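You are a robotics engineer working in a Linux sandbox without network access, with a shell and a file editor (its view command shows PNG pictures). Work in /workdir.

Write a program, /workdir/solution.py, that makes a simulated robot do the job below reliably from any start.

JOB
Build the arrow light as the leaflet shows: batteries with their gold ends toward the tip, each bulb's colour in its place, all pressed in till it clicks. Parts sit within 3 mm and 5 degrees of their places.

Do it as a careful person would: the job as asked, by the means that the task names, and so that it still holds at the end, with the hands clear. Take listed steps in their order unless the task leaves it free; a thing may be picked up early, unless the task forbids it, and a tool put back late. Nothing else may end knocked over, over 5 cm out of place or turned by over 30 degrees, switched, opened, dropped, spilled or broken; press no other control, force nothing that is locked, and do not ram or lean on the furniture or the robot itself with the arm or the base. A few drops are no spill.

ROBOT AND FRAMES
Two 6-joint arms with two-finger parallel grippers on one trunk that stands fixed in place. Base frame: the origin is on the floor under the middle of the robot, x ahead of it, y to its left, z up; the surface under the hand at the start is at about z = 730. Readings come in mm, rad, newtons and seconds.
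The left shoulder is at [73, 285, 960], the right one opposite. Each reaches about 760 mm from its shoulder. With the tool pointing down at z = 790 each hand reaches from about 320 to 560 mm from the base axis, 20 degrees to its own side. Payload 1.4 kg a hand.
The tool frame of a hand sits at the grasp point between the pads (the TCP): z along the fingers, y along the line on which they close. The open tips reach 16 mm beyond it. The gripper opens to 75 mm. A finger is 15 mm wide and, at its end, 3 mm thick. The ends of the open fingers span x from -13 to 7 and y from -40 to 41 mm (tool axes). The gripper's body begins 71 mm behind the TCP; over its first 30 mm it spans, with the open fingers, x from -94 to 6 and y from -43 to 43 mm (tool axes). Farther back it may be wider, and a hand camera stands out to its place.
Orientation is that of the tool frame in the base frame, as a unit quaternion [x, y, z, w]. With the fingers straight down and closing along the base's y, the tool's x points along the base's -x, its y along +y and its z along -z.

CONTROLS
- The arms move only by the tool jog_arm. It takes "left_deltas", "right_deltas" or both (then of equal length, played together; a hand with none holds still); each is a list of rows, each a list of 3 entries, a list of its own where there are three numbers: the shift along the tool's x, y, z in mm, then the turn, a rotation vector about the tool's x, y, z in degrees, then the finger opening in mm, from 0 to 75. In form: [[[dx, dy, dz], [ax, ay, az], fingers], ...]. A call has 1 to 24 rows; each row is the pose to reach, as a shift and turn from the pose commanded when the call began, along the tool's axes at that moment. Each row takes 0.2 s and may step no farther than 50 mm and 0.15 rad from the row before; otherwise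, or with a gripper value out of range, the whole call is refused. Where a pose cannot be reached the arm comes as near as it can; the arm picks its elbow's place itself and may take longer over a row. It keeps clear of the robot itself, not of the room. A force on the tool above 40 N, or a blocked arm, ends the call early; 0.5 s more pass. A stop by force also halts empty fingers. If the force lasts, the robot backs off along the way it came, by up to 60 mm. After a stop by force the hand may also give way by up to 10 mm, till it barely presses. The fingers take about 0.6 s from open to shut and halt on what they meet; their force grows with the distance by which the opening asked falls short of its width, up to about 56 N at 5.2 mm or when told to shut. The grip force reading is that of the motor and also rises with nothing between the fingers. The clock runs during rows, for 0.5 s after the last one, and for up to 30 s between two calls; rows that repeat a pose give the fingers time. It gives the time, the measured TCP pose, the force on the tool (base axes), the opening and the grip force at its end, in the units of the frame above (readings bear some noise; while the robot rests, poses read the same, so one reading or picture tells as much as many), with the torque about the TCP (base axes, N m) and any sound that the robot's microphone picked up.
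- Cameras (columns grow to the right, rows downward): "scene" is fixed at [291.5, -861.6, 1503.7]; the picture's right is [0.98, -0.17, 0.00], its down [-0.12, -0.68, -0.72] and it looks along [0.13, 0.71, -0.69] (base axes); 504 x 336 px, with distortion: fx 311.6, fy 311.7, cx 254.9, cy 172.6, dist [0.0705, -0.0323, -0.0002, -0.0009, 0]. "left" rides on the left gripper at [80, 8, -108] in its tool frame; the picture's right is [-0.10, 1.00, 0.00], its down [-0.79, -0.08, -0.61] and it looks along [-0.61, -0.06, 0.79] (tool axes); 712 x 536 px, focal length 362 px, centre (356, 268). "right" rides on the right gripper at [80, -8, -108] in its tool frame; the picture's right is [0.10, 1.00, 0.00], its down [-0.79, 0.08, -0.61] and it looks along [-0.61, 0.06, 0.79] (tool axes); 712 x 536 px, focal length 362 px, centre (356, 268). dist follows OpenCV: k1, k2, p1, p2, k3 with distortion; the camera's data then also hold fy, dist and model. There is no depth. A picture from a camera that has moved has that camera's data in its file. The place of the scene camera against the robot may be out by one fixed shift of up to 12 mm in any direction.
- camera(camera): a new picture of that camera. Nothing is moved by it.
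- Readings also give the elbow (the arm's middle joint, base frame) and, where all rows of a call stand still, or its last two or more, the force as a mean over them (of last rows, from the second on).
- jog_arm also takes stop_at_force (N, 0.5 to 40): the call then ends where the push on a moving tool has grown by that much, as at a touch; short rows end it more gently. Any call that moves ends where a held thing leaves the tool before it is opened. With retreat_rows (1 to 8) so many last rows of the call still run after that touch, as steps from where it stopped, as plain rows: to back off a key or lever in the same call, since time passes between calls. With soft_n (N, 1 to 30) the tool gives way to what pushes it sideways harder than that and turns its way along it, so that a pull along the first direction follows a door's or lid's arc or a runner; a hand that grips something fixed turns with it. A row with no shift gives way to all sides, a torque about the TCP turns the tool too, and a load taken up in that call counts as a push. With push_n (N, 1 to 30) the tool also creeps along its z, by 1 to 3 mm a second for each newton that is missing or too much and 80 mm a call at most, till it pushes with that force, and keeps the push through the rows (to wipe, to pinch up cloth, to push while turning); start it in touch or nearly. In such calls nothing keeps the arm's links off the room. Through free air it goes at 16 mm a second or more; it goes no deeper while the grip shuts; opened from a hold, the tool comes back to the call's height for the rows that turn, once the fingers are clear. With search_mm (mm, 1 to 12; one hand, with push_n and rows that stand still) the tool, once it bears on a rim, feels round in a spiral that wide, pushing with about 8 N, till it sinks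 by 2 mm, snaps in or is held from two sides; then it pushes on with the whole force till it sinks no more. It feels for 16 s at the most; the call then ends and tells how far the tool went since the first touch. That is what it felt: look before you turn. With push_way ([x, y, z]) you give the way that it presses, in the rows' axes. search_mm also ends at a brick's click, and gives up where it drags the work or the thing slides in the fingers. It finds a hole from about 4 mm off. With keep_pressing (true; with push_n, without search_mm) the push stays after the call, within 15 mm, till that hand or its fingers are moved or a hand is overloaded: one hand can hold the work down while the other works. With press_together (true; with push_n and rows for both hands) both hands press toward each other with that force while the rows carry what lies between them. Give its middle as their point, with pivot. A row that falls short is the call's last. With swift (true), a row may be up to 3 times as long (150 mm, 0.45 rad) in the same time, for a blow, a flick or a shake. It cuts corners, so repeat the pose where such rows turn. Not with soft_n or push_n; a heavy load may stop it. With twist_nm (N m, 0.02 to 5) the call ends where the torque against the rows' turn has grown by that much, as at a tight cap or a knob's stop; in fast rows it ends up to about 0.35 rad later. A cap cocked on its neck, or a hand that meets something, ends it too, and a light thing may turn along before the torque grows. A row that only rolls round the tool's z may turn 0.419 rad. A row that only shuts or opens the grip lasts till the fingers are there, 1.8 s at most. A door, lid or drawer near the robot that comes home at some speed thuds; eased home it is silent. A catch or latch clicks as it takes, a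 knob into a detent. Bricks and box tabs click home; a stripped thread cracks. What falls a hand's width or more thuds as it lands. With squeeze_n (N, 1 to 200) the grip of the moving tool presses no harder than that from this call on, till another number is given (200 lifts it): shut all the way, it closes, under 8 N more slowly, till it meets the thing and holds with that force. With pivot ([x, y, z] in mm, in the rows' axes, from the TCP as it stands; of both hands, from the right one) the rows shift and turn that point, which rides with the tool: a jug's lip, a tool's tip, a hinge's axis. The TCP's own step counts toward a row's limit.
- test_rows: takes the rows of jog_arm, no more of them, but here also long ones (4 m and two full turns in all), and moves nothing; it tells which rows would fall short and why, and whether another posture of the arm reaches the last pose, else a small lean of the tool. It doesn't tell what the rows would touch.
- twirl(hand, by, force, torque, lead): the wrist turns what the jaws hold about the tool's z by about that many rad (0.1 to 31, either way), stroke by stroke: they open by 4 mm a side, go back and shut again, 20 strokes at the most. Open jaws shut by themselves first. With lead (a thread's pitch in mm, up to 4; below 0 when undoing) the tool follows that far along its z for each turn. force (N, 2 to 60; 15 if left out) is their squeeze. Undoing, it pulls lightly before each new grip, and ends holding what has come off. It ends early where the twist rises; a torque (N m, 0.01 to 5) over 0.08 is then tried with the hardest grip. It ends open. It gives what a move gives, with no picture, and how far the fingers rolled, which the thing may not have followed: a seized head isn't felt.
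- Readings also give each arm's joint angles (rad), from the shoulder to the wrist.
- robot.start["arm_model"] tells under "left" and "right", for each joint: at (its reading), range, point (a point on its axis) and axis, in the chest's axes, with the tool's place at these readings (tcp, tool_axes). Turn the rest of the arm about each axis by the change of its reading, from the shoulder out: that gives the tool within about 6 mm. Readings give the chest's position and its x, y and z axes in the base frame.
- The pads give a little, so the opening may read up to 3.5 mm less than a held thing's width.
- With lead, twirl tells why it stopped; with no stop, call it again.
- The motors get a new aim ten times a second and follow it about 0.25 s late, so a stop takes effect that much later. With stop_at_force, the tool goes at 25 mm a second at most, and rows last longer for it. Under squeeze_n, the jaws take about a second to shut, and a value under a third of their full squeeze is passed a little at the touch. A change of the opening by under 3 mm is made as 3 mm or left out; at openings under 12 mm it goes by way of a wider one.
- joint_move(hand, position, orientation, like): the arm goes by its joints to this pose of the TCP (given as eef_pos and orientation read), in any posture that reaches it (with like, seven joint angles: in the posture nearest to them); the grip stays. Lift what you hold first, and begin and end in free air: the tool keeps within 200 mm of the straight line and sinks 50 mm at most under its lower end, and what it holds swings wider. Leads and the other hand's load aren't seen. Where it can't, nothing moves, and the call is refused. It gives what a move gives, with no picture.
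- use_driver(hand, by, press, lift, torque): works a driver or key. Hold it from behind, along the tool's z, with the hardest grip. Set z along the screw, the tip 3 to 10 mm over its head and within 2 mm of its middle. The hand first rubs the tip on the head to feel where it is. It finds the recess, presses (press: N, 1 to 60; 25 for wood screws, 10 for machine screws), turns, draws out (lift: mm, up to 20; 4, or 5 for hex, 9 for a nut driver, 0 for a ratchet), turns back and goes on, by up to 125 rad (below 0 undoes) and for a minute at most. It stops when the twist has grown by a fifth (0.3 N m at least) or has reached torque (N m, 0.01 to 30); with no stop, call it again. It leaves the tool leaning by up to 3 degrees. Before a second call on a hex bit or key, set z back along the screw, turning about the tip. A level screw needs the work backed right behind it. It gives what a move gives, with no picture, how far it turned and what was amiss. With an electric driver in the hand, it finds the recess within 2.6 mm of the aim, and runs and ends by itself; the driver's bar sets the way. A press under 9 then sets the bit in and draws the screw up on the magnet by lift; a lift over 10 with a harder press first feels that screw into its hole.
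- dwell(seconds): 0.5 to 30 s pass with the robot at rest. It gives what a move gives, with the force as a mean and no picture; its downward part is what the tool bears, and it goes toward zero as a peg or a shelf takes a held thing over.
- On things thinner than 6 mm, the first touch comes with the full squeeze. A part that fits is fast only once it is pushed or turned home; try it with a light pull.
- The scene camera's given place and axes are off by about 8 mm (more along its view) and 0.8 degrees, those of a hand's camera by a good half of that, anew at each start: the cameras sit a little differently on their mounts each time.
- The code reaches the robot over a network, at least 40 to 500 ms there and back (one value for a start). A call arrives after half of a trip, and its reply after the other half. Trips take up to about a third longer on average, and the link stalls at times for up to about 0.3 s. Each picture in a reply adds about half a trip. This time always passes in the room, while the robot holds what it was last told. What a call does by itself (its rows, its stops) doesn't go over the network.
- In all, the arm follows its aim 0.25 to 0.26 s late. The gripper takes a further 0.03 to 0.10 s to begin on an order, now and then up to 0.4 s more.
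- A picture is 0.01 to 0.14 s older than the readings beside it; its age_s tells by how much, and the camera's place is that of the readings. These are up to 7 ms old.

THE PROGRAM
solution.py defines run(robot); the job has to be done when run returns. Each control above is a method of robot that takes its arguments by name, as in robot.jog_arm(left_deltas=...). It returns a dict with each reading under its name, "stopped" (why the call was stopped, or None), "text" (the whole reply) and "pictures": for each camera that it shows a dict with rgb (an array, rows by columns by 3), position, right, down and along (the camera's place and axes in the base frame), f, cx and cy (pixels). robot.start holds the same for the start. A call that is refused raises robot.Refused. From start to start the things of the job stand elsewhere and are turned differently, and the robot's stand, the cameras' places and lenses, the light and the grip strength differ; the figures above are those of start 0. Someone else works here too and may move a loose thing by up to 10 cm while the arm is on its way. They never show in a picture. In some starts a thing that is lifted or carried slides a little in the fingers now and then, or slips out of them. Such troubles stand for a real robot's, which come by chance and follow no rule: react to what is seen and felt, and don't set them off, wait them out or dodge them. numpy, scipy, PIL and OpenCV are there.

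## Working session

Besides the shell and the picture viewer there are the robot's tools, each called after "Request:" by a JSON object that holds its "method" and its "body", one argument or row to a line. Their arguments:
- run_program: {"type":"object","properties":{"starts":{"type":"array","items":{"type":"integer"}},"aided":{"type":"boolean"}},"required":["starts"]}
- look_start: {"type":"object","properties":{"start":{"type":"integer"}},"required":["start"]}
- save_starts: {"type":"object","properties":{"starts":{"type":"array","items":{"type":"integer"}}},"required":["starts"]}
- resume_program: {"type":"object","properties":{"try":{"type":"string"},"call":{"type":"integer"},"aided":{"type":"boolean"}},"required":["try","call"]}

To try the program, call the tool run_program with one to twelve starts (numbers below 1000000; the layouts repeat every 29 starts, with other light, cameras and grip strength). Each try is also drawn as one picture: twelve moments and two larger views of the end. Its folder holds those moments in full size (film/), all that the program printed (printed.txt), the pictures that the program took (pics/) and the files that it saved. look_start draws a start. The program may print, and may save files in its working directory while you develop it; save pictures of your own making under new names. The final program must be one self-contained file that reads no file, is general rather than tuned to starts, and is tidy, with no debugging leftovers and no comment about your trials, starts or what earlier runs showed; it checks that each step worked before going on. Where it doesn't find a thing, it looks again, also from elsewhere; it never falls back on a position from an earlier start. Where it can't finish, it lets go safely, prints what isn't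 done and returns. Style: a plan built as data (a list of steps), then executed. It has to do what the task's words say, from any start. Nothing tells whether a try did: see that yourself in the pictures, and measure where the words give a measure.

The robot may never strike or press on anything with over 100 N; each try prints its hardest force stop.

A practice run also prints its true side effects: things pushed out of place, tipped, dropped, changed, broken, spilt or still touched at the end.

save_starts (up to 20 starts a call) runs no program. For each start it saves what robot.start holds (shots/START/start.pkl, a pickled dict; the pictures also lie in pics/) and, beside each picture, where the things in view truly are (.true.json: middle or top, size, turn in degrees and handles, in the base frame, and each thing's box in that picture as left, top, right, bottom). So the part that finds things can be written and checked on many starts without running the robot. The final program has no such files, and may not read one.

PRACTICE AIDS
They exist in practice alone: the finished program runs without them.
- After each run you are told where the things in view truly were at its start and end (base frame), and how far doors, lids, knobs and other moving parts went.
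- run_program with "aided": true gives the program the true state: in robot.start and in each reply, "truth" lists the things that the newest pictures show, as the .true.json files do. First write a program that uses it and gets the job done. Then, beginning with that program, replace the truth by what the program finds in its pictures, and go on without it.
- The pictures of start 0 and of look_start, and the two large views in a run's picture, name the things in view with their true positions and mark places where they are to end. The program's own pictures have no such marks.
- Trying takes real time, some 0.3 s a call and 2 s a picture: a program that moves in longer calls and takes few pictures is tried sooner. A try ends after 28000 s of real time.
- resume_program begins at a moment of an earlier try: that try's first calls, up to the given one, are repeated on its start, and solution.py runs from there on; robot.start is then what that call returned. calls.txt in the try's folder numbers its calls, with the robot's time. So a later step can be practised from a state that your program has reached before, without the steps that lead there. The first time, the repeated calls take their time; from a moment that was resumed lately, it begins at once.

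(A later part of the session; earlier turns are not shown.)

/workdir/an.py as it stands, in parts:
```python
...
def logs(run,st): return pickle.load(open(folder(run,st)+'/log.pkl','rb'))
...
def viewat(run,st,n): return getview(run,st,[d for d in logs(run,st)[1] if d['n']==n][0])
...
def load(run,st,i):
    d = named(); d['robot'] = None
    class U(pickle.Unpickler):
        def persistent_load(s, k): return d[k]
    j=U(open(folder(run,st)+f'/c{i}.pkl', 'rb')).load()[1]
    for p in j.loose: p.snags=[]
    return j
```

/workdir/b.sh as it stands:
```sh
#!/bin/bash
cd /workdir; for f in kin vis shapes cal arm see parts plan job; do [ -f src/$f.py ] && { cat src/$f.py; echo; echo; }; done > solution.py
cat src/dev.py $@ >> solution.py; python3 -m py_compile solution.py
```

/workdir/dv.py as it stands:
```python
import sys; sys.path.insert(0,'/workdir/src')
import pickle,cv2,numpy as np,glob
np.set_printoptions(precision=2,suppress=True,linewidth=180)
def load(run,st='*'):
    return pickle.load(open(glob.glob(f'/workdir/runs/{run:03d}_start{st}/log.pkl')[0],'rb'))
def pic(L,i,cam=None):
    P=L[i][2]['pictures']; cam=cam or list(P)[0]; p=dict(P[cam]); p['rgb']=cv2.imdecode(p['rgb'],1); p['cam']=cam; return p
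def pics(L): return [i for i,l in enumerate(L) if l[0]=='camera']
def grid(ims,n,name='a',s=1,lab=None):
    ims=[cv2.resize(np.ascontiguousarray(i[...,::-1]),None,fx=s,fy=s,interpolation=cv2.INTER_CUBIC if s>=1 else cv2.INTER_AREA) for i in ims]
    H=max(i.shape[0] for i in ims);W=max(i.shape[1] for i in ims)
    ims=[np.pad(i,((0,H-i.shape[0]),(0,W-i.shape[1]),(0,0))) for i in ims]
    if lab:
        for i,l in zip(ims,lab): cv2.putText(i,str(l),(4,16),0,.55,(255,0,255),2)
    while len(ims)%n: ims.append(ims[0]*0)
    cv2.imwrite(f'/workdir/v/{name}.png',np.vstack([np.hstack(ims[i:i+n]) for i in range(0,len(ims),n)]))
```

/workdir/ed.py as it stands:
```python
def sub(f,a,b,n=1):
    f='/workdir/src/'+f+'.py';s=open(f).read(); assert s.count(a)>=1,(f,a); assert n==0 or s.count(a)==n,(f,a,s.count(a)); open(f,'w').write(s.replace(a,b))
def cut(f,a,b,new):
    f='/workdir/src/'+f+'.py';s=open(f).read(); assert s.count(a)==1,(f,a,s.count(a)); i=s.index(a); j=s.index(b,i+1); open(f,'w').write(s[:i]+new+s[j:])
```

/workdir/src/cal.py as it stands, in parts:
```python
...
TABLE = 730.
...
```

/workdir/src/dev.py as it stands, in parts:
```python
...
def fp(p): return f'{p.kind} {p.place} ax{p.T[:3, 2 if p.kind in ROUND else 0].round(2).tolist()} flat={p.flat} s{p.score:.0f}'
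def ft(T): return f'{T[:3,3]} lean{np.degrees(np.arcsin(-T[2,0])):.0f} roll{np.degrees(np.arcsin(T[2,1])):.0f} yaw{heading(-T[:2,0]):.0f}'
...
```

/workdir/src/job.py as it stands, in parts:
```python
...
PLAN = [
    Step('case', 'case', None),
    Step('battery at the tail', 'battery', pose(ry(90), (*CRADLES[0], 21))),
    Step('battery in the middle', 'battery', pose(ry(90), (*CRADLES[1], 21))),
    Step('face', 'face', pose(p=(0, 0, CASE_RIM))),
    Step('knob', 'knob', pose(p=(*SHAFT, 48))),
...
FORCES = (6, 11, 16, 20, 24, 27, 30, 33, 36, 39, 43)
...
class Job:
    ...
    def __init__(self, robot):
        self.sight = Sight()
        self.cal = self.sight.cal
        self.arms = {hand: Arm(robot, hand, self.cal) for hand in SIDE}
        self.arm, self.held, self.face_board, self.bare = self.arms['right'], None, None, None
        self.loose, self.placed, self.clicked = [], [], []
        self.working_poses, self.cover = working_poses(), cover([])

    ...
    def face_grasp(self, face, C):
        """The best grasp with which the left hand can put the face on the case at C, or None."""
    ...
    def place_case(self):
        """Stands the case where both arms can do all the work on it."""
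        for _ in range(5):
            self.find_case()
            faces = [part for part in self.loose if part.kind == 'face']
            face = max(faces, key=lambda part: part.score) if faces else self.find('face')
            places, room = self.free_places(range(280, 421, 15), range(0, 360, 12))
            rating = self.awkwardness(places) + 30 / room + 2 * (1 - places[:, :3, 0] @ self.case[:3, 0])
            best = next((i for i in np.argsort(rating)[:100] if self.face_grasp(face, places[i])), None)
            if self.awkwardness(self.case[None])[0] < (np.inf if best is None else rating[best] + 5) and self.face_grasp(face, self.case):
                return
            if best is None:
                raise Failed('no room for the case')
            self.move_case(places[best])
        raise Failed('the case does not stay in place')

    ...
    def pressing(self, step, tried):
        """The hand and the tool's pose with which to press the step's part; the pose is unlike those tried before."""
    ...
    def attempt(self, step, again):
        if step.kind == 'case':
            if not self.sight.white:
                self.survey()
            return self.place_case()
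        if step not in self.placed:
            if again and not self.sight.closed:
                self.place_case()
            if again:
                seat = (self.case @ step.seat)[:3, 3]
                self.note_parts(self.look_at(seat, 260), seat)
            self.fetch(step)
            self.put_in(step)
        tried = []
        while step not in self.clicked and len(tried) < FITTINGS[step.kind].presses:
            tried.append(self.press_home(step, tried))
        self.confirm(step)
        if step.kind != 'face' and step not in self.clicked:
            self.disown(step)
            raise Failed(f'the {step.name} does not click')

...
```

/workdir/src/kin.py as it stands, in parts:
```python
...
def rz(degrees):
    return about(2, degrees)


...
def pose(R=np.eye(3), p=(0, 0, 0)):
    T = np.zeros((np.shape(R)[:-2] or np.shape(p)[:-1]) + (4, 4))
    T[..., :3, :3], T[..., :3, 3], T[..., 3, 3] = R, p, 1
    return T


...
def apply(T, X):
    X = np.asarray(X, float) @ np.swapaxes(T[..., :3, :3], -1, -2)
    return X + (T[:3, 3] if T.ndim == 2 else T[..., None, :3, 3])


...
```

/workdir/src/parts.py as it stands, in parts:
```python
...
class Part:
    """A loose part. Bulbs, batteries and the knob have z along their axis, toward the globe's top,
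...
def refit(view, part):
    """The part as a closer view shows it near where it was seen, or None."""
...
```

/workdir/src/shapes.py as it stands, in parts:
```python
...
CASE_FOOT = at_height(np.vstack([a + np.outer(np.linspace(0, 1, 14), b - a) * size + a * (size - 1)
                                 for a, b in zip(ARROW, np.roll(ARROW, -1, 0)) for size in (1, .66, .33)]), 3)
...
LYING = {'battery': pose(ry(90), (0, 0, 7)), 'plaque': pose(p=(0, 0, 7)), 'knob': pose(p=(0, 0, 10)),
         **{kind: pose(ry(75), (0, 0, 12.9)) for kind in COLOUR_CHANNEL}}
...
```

```bash
cd /workdir && cat src/see.py src/cal.py
```

```text
# ---------------------------------------------------------------- finding the large things

LARGE = {  # shape, height of its underside, outline, height and colours of that outline
    'case': (case_shape(), TABLE, ARROW, CASE_RIM, ('dim', 'dark')),
    'face': (SHAPES['face'], TABLE + 21, ARROW, FACE_RIM, ('teal',)),
    'board': (board_shape(), TABLE, oblong((0, 0), 145, 110), BOARD_TOP, ('wood',))}
CLOSED = closed_shape()
GRID = np.stack(np.meshgrid(np.arange(110, 860, 5.), np.arange(-860, 860, 5.), indexing='ij'), -1)


def table_colour(pictures):
    """The commonest plain, light colour in the upper part of the pictures."""
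    px = np.vstack([p['rgb'][:300:6, ::6].reshape(-1, 3) for p in pictures]).astype(float) + 1
    px = px[(px[:, 2] > .97 * px[:, 0]) & (px[:, 2] < 1.35 * px[:, 0]) & (px[:, 2] < 1.3 * px[:, 1])]
    return np.median(px[px[:, 1] > .6 * np.percentile(px[:, 1], 80)], axis=0)


def from_above(view, image, z):
    """The image laid on the level z over GRID; zero where it shows nothing."""
    X = apply(inv(view.camera), np.dstack([GRID, np.full(GRID.shape[:2], z)]))
    px = np.where((X[..., 2:] > 60) & (X[..., 2:] < 750), view.pixels(X), -9).astype(np.float32)
    return cv2.remap((image * view.mask).astype(np.float32), px[..., 0], px[..., 1], cv2.INTER_LINEAR)


def bare_table(views):
    """Over GRID: how far it is to the nearest place that the views do not show as bare table."""
    votes = sum(from_above(view, view.colour('table') - .4, TABLE) for view in views)
    bare = cv2.morphologyEx((votes > 0).astype(np.uint8), cv2.MORPH_CLOSE, np.ones((3, 3), np.uint8))
    return 5 * cv2.distanceTransform(np.pad(bare, 1), cv2.DIST_L2, 5)[1:-1, 1:-1]


def outline_matches(view, outline, z, colour):
    """The turns and places at which the outline best covers that colour."""
    same, other = from_above(view, view.colour(colour), z), from_above(view, ~view.colour(colour), z)
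    if same.sum() < 300:
        return []
    i, j = np.nonzero(cv2.blur(same, (15, 15)) > min(.3, cv2.blur(same, (15, 15)).max() / 2))
    crop = np.s_[max(i.min() - 20, 0):i.max() + 20, max(j.min() - 20, 0):j.max() + 20]
    found = []
    for yaw in range(0, 360, 6):
        inside = np.zeros((81, 81), np.float32)
        corners = outline @ rz(yaw)[:2, :2].T / 5 + 40
        cv2.fillPoly(inside, [np.round(corners[:, ::-1] * 16).astype(np.int32)], 1, shift=4)
        around = cv2.dilate(inside, np.ones((9, 9), np.uint8)) - inside
        score = sum(cv2.filter2D(image[crop], -1, kernel / inside.sum(), borderType=cv2.BORDER_CONSTANT)
                    for image, kernel in ((same, inside - 1.5 * around), (other, -.4 * inside)))
        found.append((score.max(), yaw, GRID[crop][np.unravel_index(score.argmax(), score.shape)]))
    best = []
    for score, yaw, at in sorted(found, key=lambda f: -f[0]):
        if score > .2 and all(abs((yaw - b[0] + 180) % 360 - 180) > 25 for b in best):
            best.append((yaw, at))
    return best[:3]


def coarse(view, colour):
    """The view with nothing but that colour's patches, their holes filled."""
    patches = cv2.morphologyEx(view.colour(colour).astype(np.uint8), cv2.MORPH_CLOSE, np.ones((5, 5), np.uint8))
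    cv2.drawContours(patches, cv2.findContours(patches, cv2.RETR_EXTERNAL, cv2.CHAIN_APPROX_SIMPLE)[0], -1, 1, -1)
    plain = copy.copy(view)
    plain.im = cv2.GaussianBlur(np.dstack([patches * np.float32(170)] * 3), (0, 0), 1.5)
    plain.mask = cv2.erode(view.mask.astype(np.uint8), np.ones((13, 13), np.uint8)) > 0
    return plain


def shifted_guesses(view, shape, T):
    """The few places within 16 mm of T at which the view best bears out the thing's edges."""
    P, normal, signed, channel = shape.samples(view, inv(view.camera) @ T)
    if len(P) < 20:
        return []
    guesses, scores = pose(p=combinations(range(-16, 17, 4), range(-16, 17, 4), [0]).T) @ T, []
    reach = max(3, round(2.4 * view.f / view.distance(T[:3, 3])))
    for guess in guesses:
        strength = view.edges(view.sees(apply(guess, P)), normal, signed, channel, reach)[1]
        scores.append(np.minimum(strength / 14, 1).sum())
    return guesses[np.argsort(scores)[-3:]]


def settle(view, shape, T, doubt, enough=.85):
    """Fits a large thing near T, also from shifted guesses if it does not fit well at once."""
    def attempt(guess):
        return fit([(view, view.camera)], shape, guess, doubt, (8, 6, 5, 4, 3, 3, 2, 2))

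    best = attempt(T)
    if best[1] < enough:
        best = max([best] + [attempt(guess) for guess in shifted_guesses(view, shape, T)], key=lambda f: f[1])
    for shift in 3.5 * np.vstack([np.eye(3), -np.eye(3)]):
        if .25 < best[1] < enough:
            best = max(best, attempt(nudge(best[0], np.r_[0, 0, 0, shift])), key=lambda f: f[1])
    return best


def outline_fits(view, large, z, doubt):
    """Fits of a large thing at about the height z, wherever its outline matches; doubt gives the doubt about a guess."""
    shape, _, outline, height, colours = large
    for colour in colours:
        for yaw, at in outline_matches(view, outline, z + .7 * height, colour):
            T = pose(rz(yaw), [*at, z])
            for seen, model, reaches in ((coarse(view, colour), Slab(outline, height), (30, 30, 20, 20, 12, 8, 5, 5)),
                                         (view, shape, (14, 14, 10, 10))):
                yield settle(view, shape, fit([(seen, view.camera)], model, T, doubt(T), reaches)[0], doubt(T))


class Sight:
    """Keeps the calibration and the places of the large things up to date from the hands' pictures."""

    def __init__(self):
        self.cal, self.white, self.large, self.closed = Calibration(), {}, dict(LARGE), False

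    def close(self, closed):
        """Notes whether the case has the face on."""
        self.closed, self.large['case'] = closed, (CLOSED, TABLE, ARROW, CASE_RIM + FACE_RIM, ('teal',)) if closed else LARGE['case']

    def learn_fingers(self, hand, shots):
        """Finds the camera's place on the hand from where it sees the fingertips."""
        pictures = [shot[0] for shot in shots]
        self.white[hand] = table_colour(pictures)
        view = View(dict(pictures[0], rgb=np.percentile([p['rgb'] for p in pictures], 80, axis=0)), self.white[hand])
        fingers = finger_shape(np.median([shot[2] for shot in shots]))
        fits = [fit([(view, np.eye(4))], fingers, inv(nudge(MOUNT[hand], np.r_[0, 0, 0, x, y, 0])), spread(.2, 6),
                    (10, 10, 7, 5, 3, 3, 2, 2)) for x, y in itertools.product((-5, 0, 5), repeat=2)]
        T, share, _, told = max(fits, key=lambda f: f[2])
        if share > .7:
            self.cal.learn(lambda x: inv(self.cal.mount(hand, x)), hand, None, T, told)
        return share > .7

    def view(self, hand, shot):
        picture, q, width = shot
        self.cal.travel(hand, q)
        view = View(picture, self.white[hand])
        view.hand, view.q, view.found = hand, q, {}
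        view.mask = finger_mask(view, self.cal.mount(hand), width, 4)
        self.aim(view)
        return view

    def aim(self, view):
        view.camera = self.cal.camera(view.hand, view.q)
        view.tool = view.camera @ inv(self.cal.mount(view.hand))

    def accept(self, view, name, found, least=70):
        T, share, hits, told = found
        if share < .68 or hits < least:
            return False
        model, seen = self.cal.sighting(view.hand, view.q, name), inv(view.camera) @ T
        if name not in self.cal.height or not self.cal.learn(model, view.hand, name, seen, told, 30):
            if hits < 130:
                return False
            before = copy.deepcopy(self.cal.__dict__)
            self.cal.place(name, pose(T[:3, :3], [*T[:2, 3], self.large[name][1]]))
            if not self.cal.learn(model, view.hand, name, seen, told, 30):
                self.cal.__dict__ = before
                return False
        view.found[name] = seen
        self.aim(view)
        return True

    def track(self, view, name, least=70):
        """Follows a large thing by at least so many edge samples; where it is not, searches the view for it."""
        shape, z = self.large[name][:2]
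        if name in self.cal.height:
            T = self.cal.thing(name)
            if len(shape.samples(view, inv(view.camera) @ T)[0]) < 1.3 * least:
                return False
            if self.accept(view, name, settle(view, shape, T, self.cal.doubt(view.hand, view.q, T, 2, 4)), least):
                return True
        fits = outline_fits(view, self.large[name], z, lambda T: self.cal.doubt(view.hand, view.q, T, 10, 30))
        return any(self.accept(view, name, found) for found in fits)

    def survey(self, hand, shots, names):
        """Learns from a round of pictures; gives them as views."""
        self.learn_fingers(hand, shots)
        views = [self.view(hand, shot) for shot in shots]
        for _ in range(2):
            for view in views:
                self.cal.travel(hand, view.q)
                self.aim(view)
                for name in names:
                    self.track(view, name)
        return views
# ---------------------------------------------------------------- self-calibration

TABLE = 730.
MOUNT = {'left': pose(rotm(np.radians([-28.45, -31.35, 91.75])), [79.4, 7.9, -108.2]),
         'right': pose(rotm(np.radians([-30.56, -27.71, 81.07])), [79.7, -7.9, -106.8])}
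FINGER_BACK = [(6.3, 15.5), (-4.5, 15.5), (-9.9, 10), (-14.3, 5), (-18.3, 0), (-23.5, -8), (-28.5, -18), (-31.8, -28), (-36, -40)]
FINGER_THICK = [(2.85, 14), (4.4, 5), (6.1, -5), (7.5, -12), (10.6, -20), (13.9, -28), (17.5, -36)]


def finger_shape(opening):
    shape = Shape()
    for s in (-1, 1):
        y = s * opening / 2
        for a, b in zip(FINGER_BACK[:6], FINGER_BACK[1:]):
            shape.line((a[0], y, a[1]), (b[0], y, b[1]), (0, -s, 0), GREY, 1.5)
        for a, b in zip(FINGER_THICK[:5], FINGER_THICK[1:]):
            shape.line((6.3, y + s * a[0], a[1]), (6.3, y + s * b[0], b[1]), (0, s, 0), GREY, 1.5)
        shape.line((6.3, y + s * .6, 15.1), (6.3, y + s * 2.2, 15.1), (0, 0, 1), GREY, .4)
    return shape


def finger_mask(view, mount, opening, margin):
    """True where the picture is free of the gripper."""
    mask = np.ones(view.mask.shape, np.uint8)
    polygons = [[(8, y, -60) for y in (-75, 75)] + [(8, y, -104) for y in (75, -75)]]
    for s in (-1, 1):
        y = s * opening / 2
        outer = [(6.3, y + s * t, z) for t, z in [(2.5, 15.5)] + FINGER_THICK + [(26, -50), (30, -62)]]
        polygons.append(outer + [(-45, y, -62)] + [(x, y, z) for x, z in FINGER_BACK[::-1]])
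        polygons.append(outer + [(6.3, y, -62), (6.3, y, 15.5)])
    for polygon in polygons:
        cv2.fillPoly(mask, [np.round(view.pixels(apply(inv(mount), polygon))).astype(np.int32)], 0)
    mask[470:] = 0
    return cv2.erode(mask, cv2.getStructuringElement(cv2.MORPH_ELLIPSE, (2 * margin + 1,) * 2)) > 0


class Calibration:
    """A Kalman filter over each arm's errors and the places of the large flat things.

    An arm has fixed joint offsets, a slack that renews itself as the arm travels, an error of its camera's
    mount, a shift and a tilt of its base, and errors of its links' lengths. A thing has a turn and a place."""

    SLACK = np.radians([.28, .21, .28, .42, .35, .35])
    ARM, SIZE = 25, 59

    def __init__(self):
        self.at = {'left': 0, 'right': 25, 'case': 50, 'face': 53, 'board': 56}
        usual = [np.r_[0, .01, np.zeros(19), .005 * s, -.016, -1, -1.7] for s in SIDE.values()]
        spreads = np.r_[np.radians([.6, .6, .6, 3.2, 1.5, 2.5]), self.SLACK, np.radians([.35] * 3), 3.5, 3.5, 6, 2.5, 2, 2, .006, .008, 2.5, 2]
        self.x, self.P = np.r_[usual[0], usual[1], np.zeros(9)], np.diag(np.r_[spreads, spreads, np.ones(9)] ** 2)
        self.ahead = {hand: np.array([400, 300 * s, 800.]) for hand, s in SIDE.items()}
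        self.lever = {hand: fk(hand, ik(hand, pose(down(), self.ahead[hand])), True)[1][:3] for hand in SIDE}
        self.height, self.last = {}, {}

    def errors(self, hand, x=None):
        return (self.x if x is None else x)[self.at[hand]:self.at[hand] + self.ARM]

    def offset(self, hand, x=None):
        return self.errors(hand, x)[:6] + self.errors(hand, x)[6:12]

    def base(self, hand, x=None):
        """The readings are about right in place for a hand straight ahead, whatever the offsets and the tilt."""
        errors = self.errors(hand, x)
        return pinned(rotm([*errors[21:23], 0]), self.ahead[hand], self.ahead[hand] + errors[18:21] - self.lever[hand] @ errors[:6])

    def mount(self, hand, x=None):
        return nudge(MOUNT[hand], self.errors(hand, x)[12:18])

    def tool(self, hand, q, x=None):
        return self.base(hand, x) @ fk(hand, q + self.offset(hand, x), stretch=self.errors(hand, x)[23:])

    def joints(self, hand, T):
        """The joint readings that put the tool at T."""
        return ik(hand, inv(self.base(hand)) @ T, self.errors(hand)[23:]) - self.offset(hand)

    def camera(self, hand, q, x=None):
        return self.tool(hand, q, x) @ self.mount(hand, x)

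    def thing(self, name, x=None):
        x, i = self.x if x is None else x, self.at[name]
        return pose(rotm([0, 0, x[i]]), [x[i + 1], x[i + 2], self.height[name]])

    def place(self, name, T, turn=10., shift=30.):
        """Starts a thing's estimate anew."""
        s = slice(self.at[name], self.at[name] + 3)
        self.height[name] = T[2, 3]
        self.x[s] = np.arctan2(T[1, 0], T[0, 0]), T[0, 3], T[1, 3]
        self.P[s], self.P[:, s] = 0, 0
        self.P[s, s] = np.diag([np.radians(turn), shift, shift]) ** 2

    def loosen(self, name, turn, shift):
        """Allows that the thing was nudged."""
        s = slice(self.at[name], self.at[name] + 3)
        self.P[s, s] += np.diag([np.radians(turn), shift, shift]) ** 2

    def travel(self, hand, q):
        s = slice(self.at[hand] + 6, self.at[hand] + 12)
        keep = .95 * np.exp(-np.linalg.norm(q - self.last.get(hand, q)) / .7)
        self.last[hand] = q
        self.x[s] *= keep
        self.P[s] *= keep
        self.P[:, s] *= keep
        self.P[s, s] += np.diag(self.SLACK ** 2) * (1 - keep ** 2)

    def linear(self, model, hand, name, x):
        T, J = model(x), np.zeros((6, self.SIZE))
        used = list(range(self.at[hand], self.at[hand] + self.ARM)) + (list(range(self.at[name], self.at[name] + 3)) if name else [])
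        for i in used:
            J[:, i] = gap(T, model(x + 1e-5 * np.eye(self.SIZE)[i])) / 1e-5
        return T, J

    def learn(self, model, hand, name, seen, told, gate=np.inf):
        """Takes in that model(x) was seen as seen, with the inverse covariance told."""
        noise = np.linalg.inv(told + spread(30, 200)) * 4 + np.linalg.inv(spread(.03, .1))
        x = self.x
        for _ in range(3):
            T, J = self.linear(model, hand, name, x)
            miss = gap(T, seen) + J @ (x - self.x)
            S = J @ self.P @ J.T + noise
            gain = np.linalg.solve(S, J @ self.P).T
            x = self.x + gain @ miss
        surprise = miss @ np.linalg.solve(S, miss)
        if surprise > gate:
            return False
        self.x, self.P = x, self.P - gain @ S @ gain.T
        self.P = (self.P + self.P.T) / 2
        return True

    def sighting(self, hand, q, name):
        return lambda x: inv(self.camera(hand, q, x)) @ self.thing(name, x)

    def doubt(self, hand, q, T, turn, shift):
        """The inverse covariance with which a camera expects a thing that lies flat somewhere near T."""
        J = self.linear(lambda x: inv(self.camera(hand, q, x)) @ T, hand, None, self.x)[1]
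        return np.linalg.inv(J @ self.P @ J.T + np.linalg.inv(spread([.1, .1, turn], [shift, shift, .3])))
```

```bash
cd /workdir && python3 - <<'E'
exec(open('ed.py').read())
sub('job', """            if again and not self.sight.closed:
                self.place_case()
""", """            if not self.sight.closed and np.abs(apply(self.case - self.site, CASE_FOOT)).max() > 30:
                self.place_case()
""")
sub('job', """ and self.face_grasp(face, self.case):
                return
""", """ and self.face_grasp(face, self.case):
                self.site = self.case
                return
""")
sub('job', "self.arm, self.held, self.face_board, self.bare = self.arms['right'], None, None, None", "self.arm, self.held, self.face_board, self.bare, self.site = self.arms['right'], None, None, None, None")
E
./b.sh; cat > t51.py <<'E'
exec(open('an.py').read())
for run in (33,31,30,29,28,27):
  for d in sorted(glob.glob(f'runs/{run:03d}_start*')):
    st=int(d.split('start')[1])
    try: V=logs(run,st)[1]
    except Exception as e: continue
    seen={};out=[]
    for v in V:
        for t in v['truth'] or []:
            c=np.array(t['centre']);k=t['name']
            if 'shirt' in k: continue
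            S=seen.setdefault(k,[])
            if all(np.linalg.norm(c-s)>12 for s,_ in S):
                near=np.linalg.norm(c-v['tool'][:3,3])
                if S and v['n']>45 and c[2]<770 and near>130 and not (abs(c[0]-340)<110 and 130<abs(c[1])<500 and 'case' not in k and 'face' not in k): out.append(f"{v['n']}:{k[:14]}{c.astype(int).tolist()}")
                S.append((c,v['n']))
    print(run,st,' '.join(out)[:330])
E
python3 t51.py
```

```text
33 0 
33 1 63:arrow light ca[365, -1, 754]
33 10 59:arrow light ca[534, -67, 754] 83:arrow light ca[368, 18, 754] 99:blue push-in b[717, -181, 741]
33 13 65:arrow light ca[374, -1, 754]
33 17 67:arrow light ca[369, 18, 754]
33 19 68:arrow light ca[414, -41, 754]
33 20 64:arrow light ca[368, 18, 754]
33 21 65:arrow light ca[384, -98, 754]
33 23 62:arrow light ca[422, 65, 754] 85:arrow light ca[372, 19, 754]
33 3 69:arrow light ca[368, 4, 754] 90:yellow push-in[550, -523, 741]
33 6 64:arrow light ca[367, -4, 754]
33 7 
31 0 
31 10 62:arrow light ca[371, 24, 754] 77:blue push-in b[702, -169, 741]
31 14 69:arrow light ca[366, 42, 754] 80:blue and gold [554, -469, 737]
31 17 68:arrow light ca[369, 18, 754]
31 21 67:arrow light ca[403, -42, 754]
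31 23 68:arrow light ca[342, 62, 754] 306:yellow push-in[447, -117, 750]
31 6 68:arrow light ca[372, -5, 754]
31 7 70:arrow light ca[295, 39, 754]
30 12 78:blue and gold [629, -222, 744] 78:red push-in bu[533, -397, 744] 78:red push-in bu[487, -109, 750] 78:yellow push-in[388, -88, 743]
29 0 
29 10 64:arrow light ca[366, 13, 754] 79:blue push-in b[723, -202, 741]
29 12 67:arrow light ca[322, 0, 754]
29 17 68:arrow light ca[370, 18, 754] 413:yellow push-in[699, -231, 741] 413:blue push-in b[674, -284, 741]
29 23 70:arrow light ca[342, 60, 754]
29 7 68:arrow light ca[293, 40, 754]
27 0 284:teal arrow fac[538, 250, 760]
27 10 68:arrow light ca[410, -26, 754]
27 2 67:arrow light ca[364, -3, 754] 245:red push-in bu[648, -229, 741]
27 7 68:arrow light ca[300, 38, 766] 68:white party pl[527, -249, 746] 68:yellow push-in[436, 13, 743] 68:blue push-in b[470, -262, 762] 68:yellow push-in[556, -125, 750] 68:red push-in bu[568, -219, 750] 68:yellow push-in[296, -97, 741] 68:bulb board[476, -175, 741]
```

```bash
cd /workdir && python3 t40.py 2>&1 | tail -12 | cut -c1-200; python3 - <<'E'
exec(open('an.py').read())
j=load(33,10,14);v=viewat(33,10,855)
p=Part('blue',pose(rz(34),[724,-178,TABLE])@LYING['blue']);p.flat=True;print(fp(refit(v,p)))
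for h in j.arms.values(): pass
print(j.pressing(PLAN[11],[])[0], ft(j.pressing(PLAN[11],[])[1]))
print([FORCES[:np.searchsorted(FORCES, f + 5 * k, 'right')][-1] for f,k in ((20,0),(20,1),(30,0),(30,1),(30,2),(30,4))])
E
```

```text
17 (370,0,-36) ba:D ba:D kn:D pl:D!-6 re:aD39 re:D28 re:aD39 ye:aD39 ye:D37 ye:D40 bl:aD39 bl:aD39 bl:D47 t10
18 (370,0,-48) ba:D ba:D kn:D pl:D!6 re:D39 re:aD39 re:aD39 ye:aD39 ye:D39 ye:aD39 bl:D47 bl:aD39 bl:D39 t10
19 (415,-40,132) ba:aD ba:D kn:D pl:D re:D47 re:D28 re:none ye:aD39 ye:aD39 ye:aD39 bl:D47 bl:D47 bl:aD39 t11
20 (340,-40,60) ba:aD ba:aD kn:D pl:D re:D28 re:aD39 re:aD42 ye:aD39 ye:aD39 ye:D39 bl:aD39 bl:aD39 bl:D28 t14
21 (415,-60,132) ba:aD ba:D kn:D pl:D!-6 re:aD39 re:aD39 re:D45 ye:aD39 ye:aD39 ye:aD39 bl:aD39 bl:D28 bl:D28 t11
22 (355,-60,48) ba:aD ba:D kn:D pl:D!6 re:aD42 re:aD39 re:aD39 ye:aD39 ye:aD39 ye:aD39 bl:D28 bl:aD39 bl:D28 t12
23 (370,20,-36) ba:D ba:aD kn:D pl:D!-6 re:D28 re:aD42 re:aD39 ye:aD39 ye:aD39 ye:D40 bl:D47 bl:D39 bl:aD39 t10
24 (415,-80,120) ba:aD ba:D kn:D pl:D re:D40 re:D28 re:aD39 ye:aD39 ye:aD39 ye:D39 bl:aD39 bl:D47 bl:aD39 t11
25 (355,-100,48) ba:D ba:D kn:D pl:D!6 re:D39 re:D28 re:aD47 ye:D39 ye:aD42 ye:aD39 bl:D42 bl:aD39 bl:D39 t9
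26 (370,20,-36) ba:D ba:D kn:D pl:D re:aD39 re:D28 re:aD39 ye:aD39 ye:aD39 ye:aD39 bl:D28 bl:aD39 bl:aD39 t12
27 (370,0,-36) ba:D ba:D kn:none pl:D!6 re:aD39 re:aD42 re:aD39 ye:D47 ye:D28 ye:aD39 bl:D28 bl:D42 bl:D47 t8
28 (370,0,-36) ba:D ba:D kn:D pl:D!-6 re:aD39 re:aD42 re:aD39 ye:aD39 ye:D28 ye:D28 bl:aD39 bl:D47 bl:aD39 t11
blue [ 725.32 -177.06  743.48] ax[0.76, 0.6, 0.25] flat=True s12
right [435.31 -59.28 820.3 ] lean0 roll0 yaw132
[20, 24, 30, 33, 39, 43]
```

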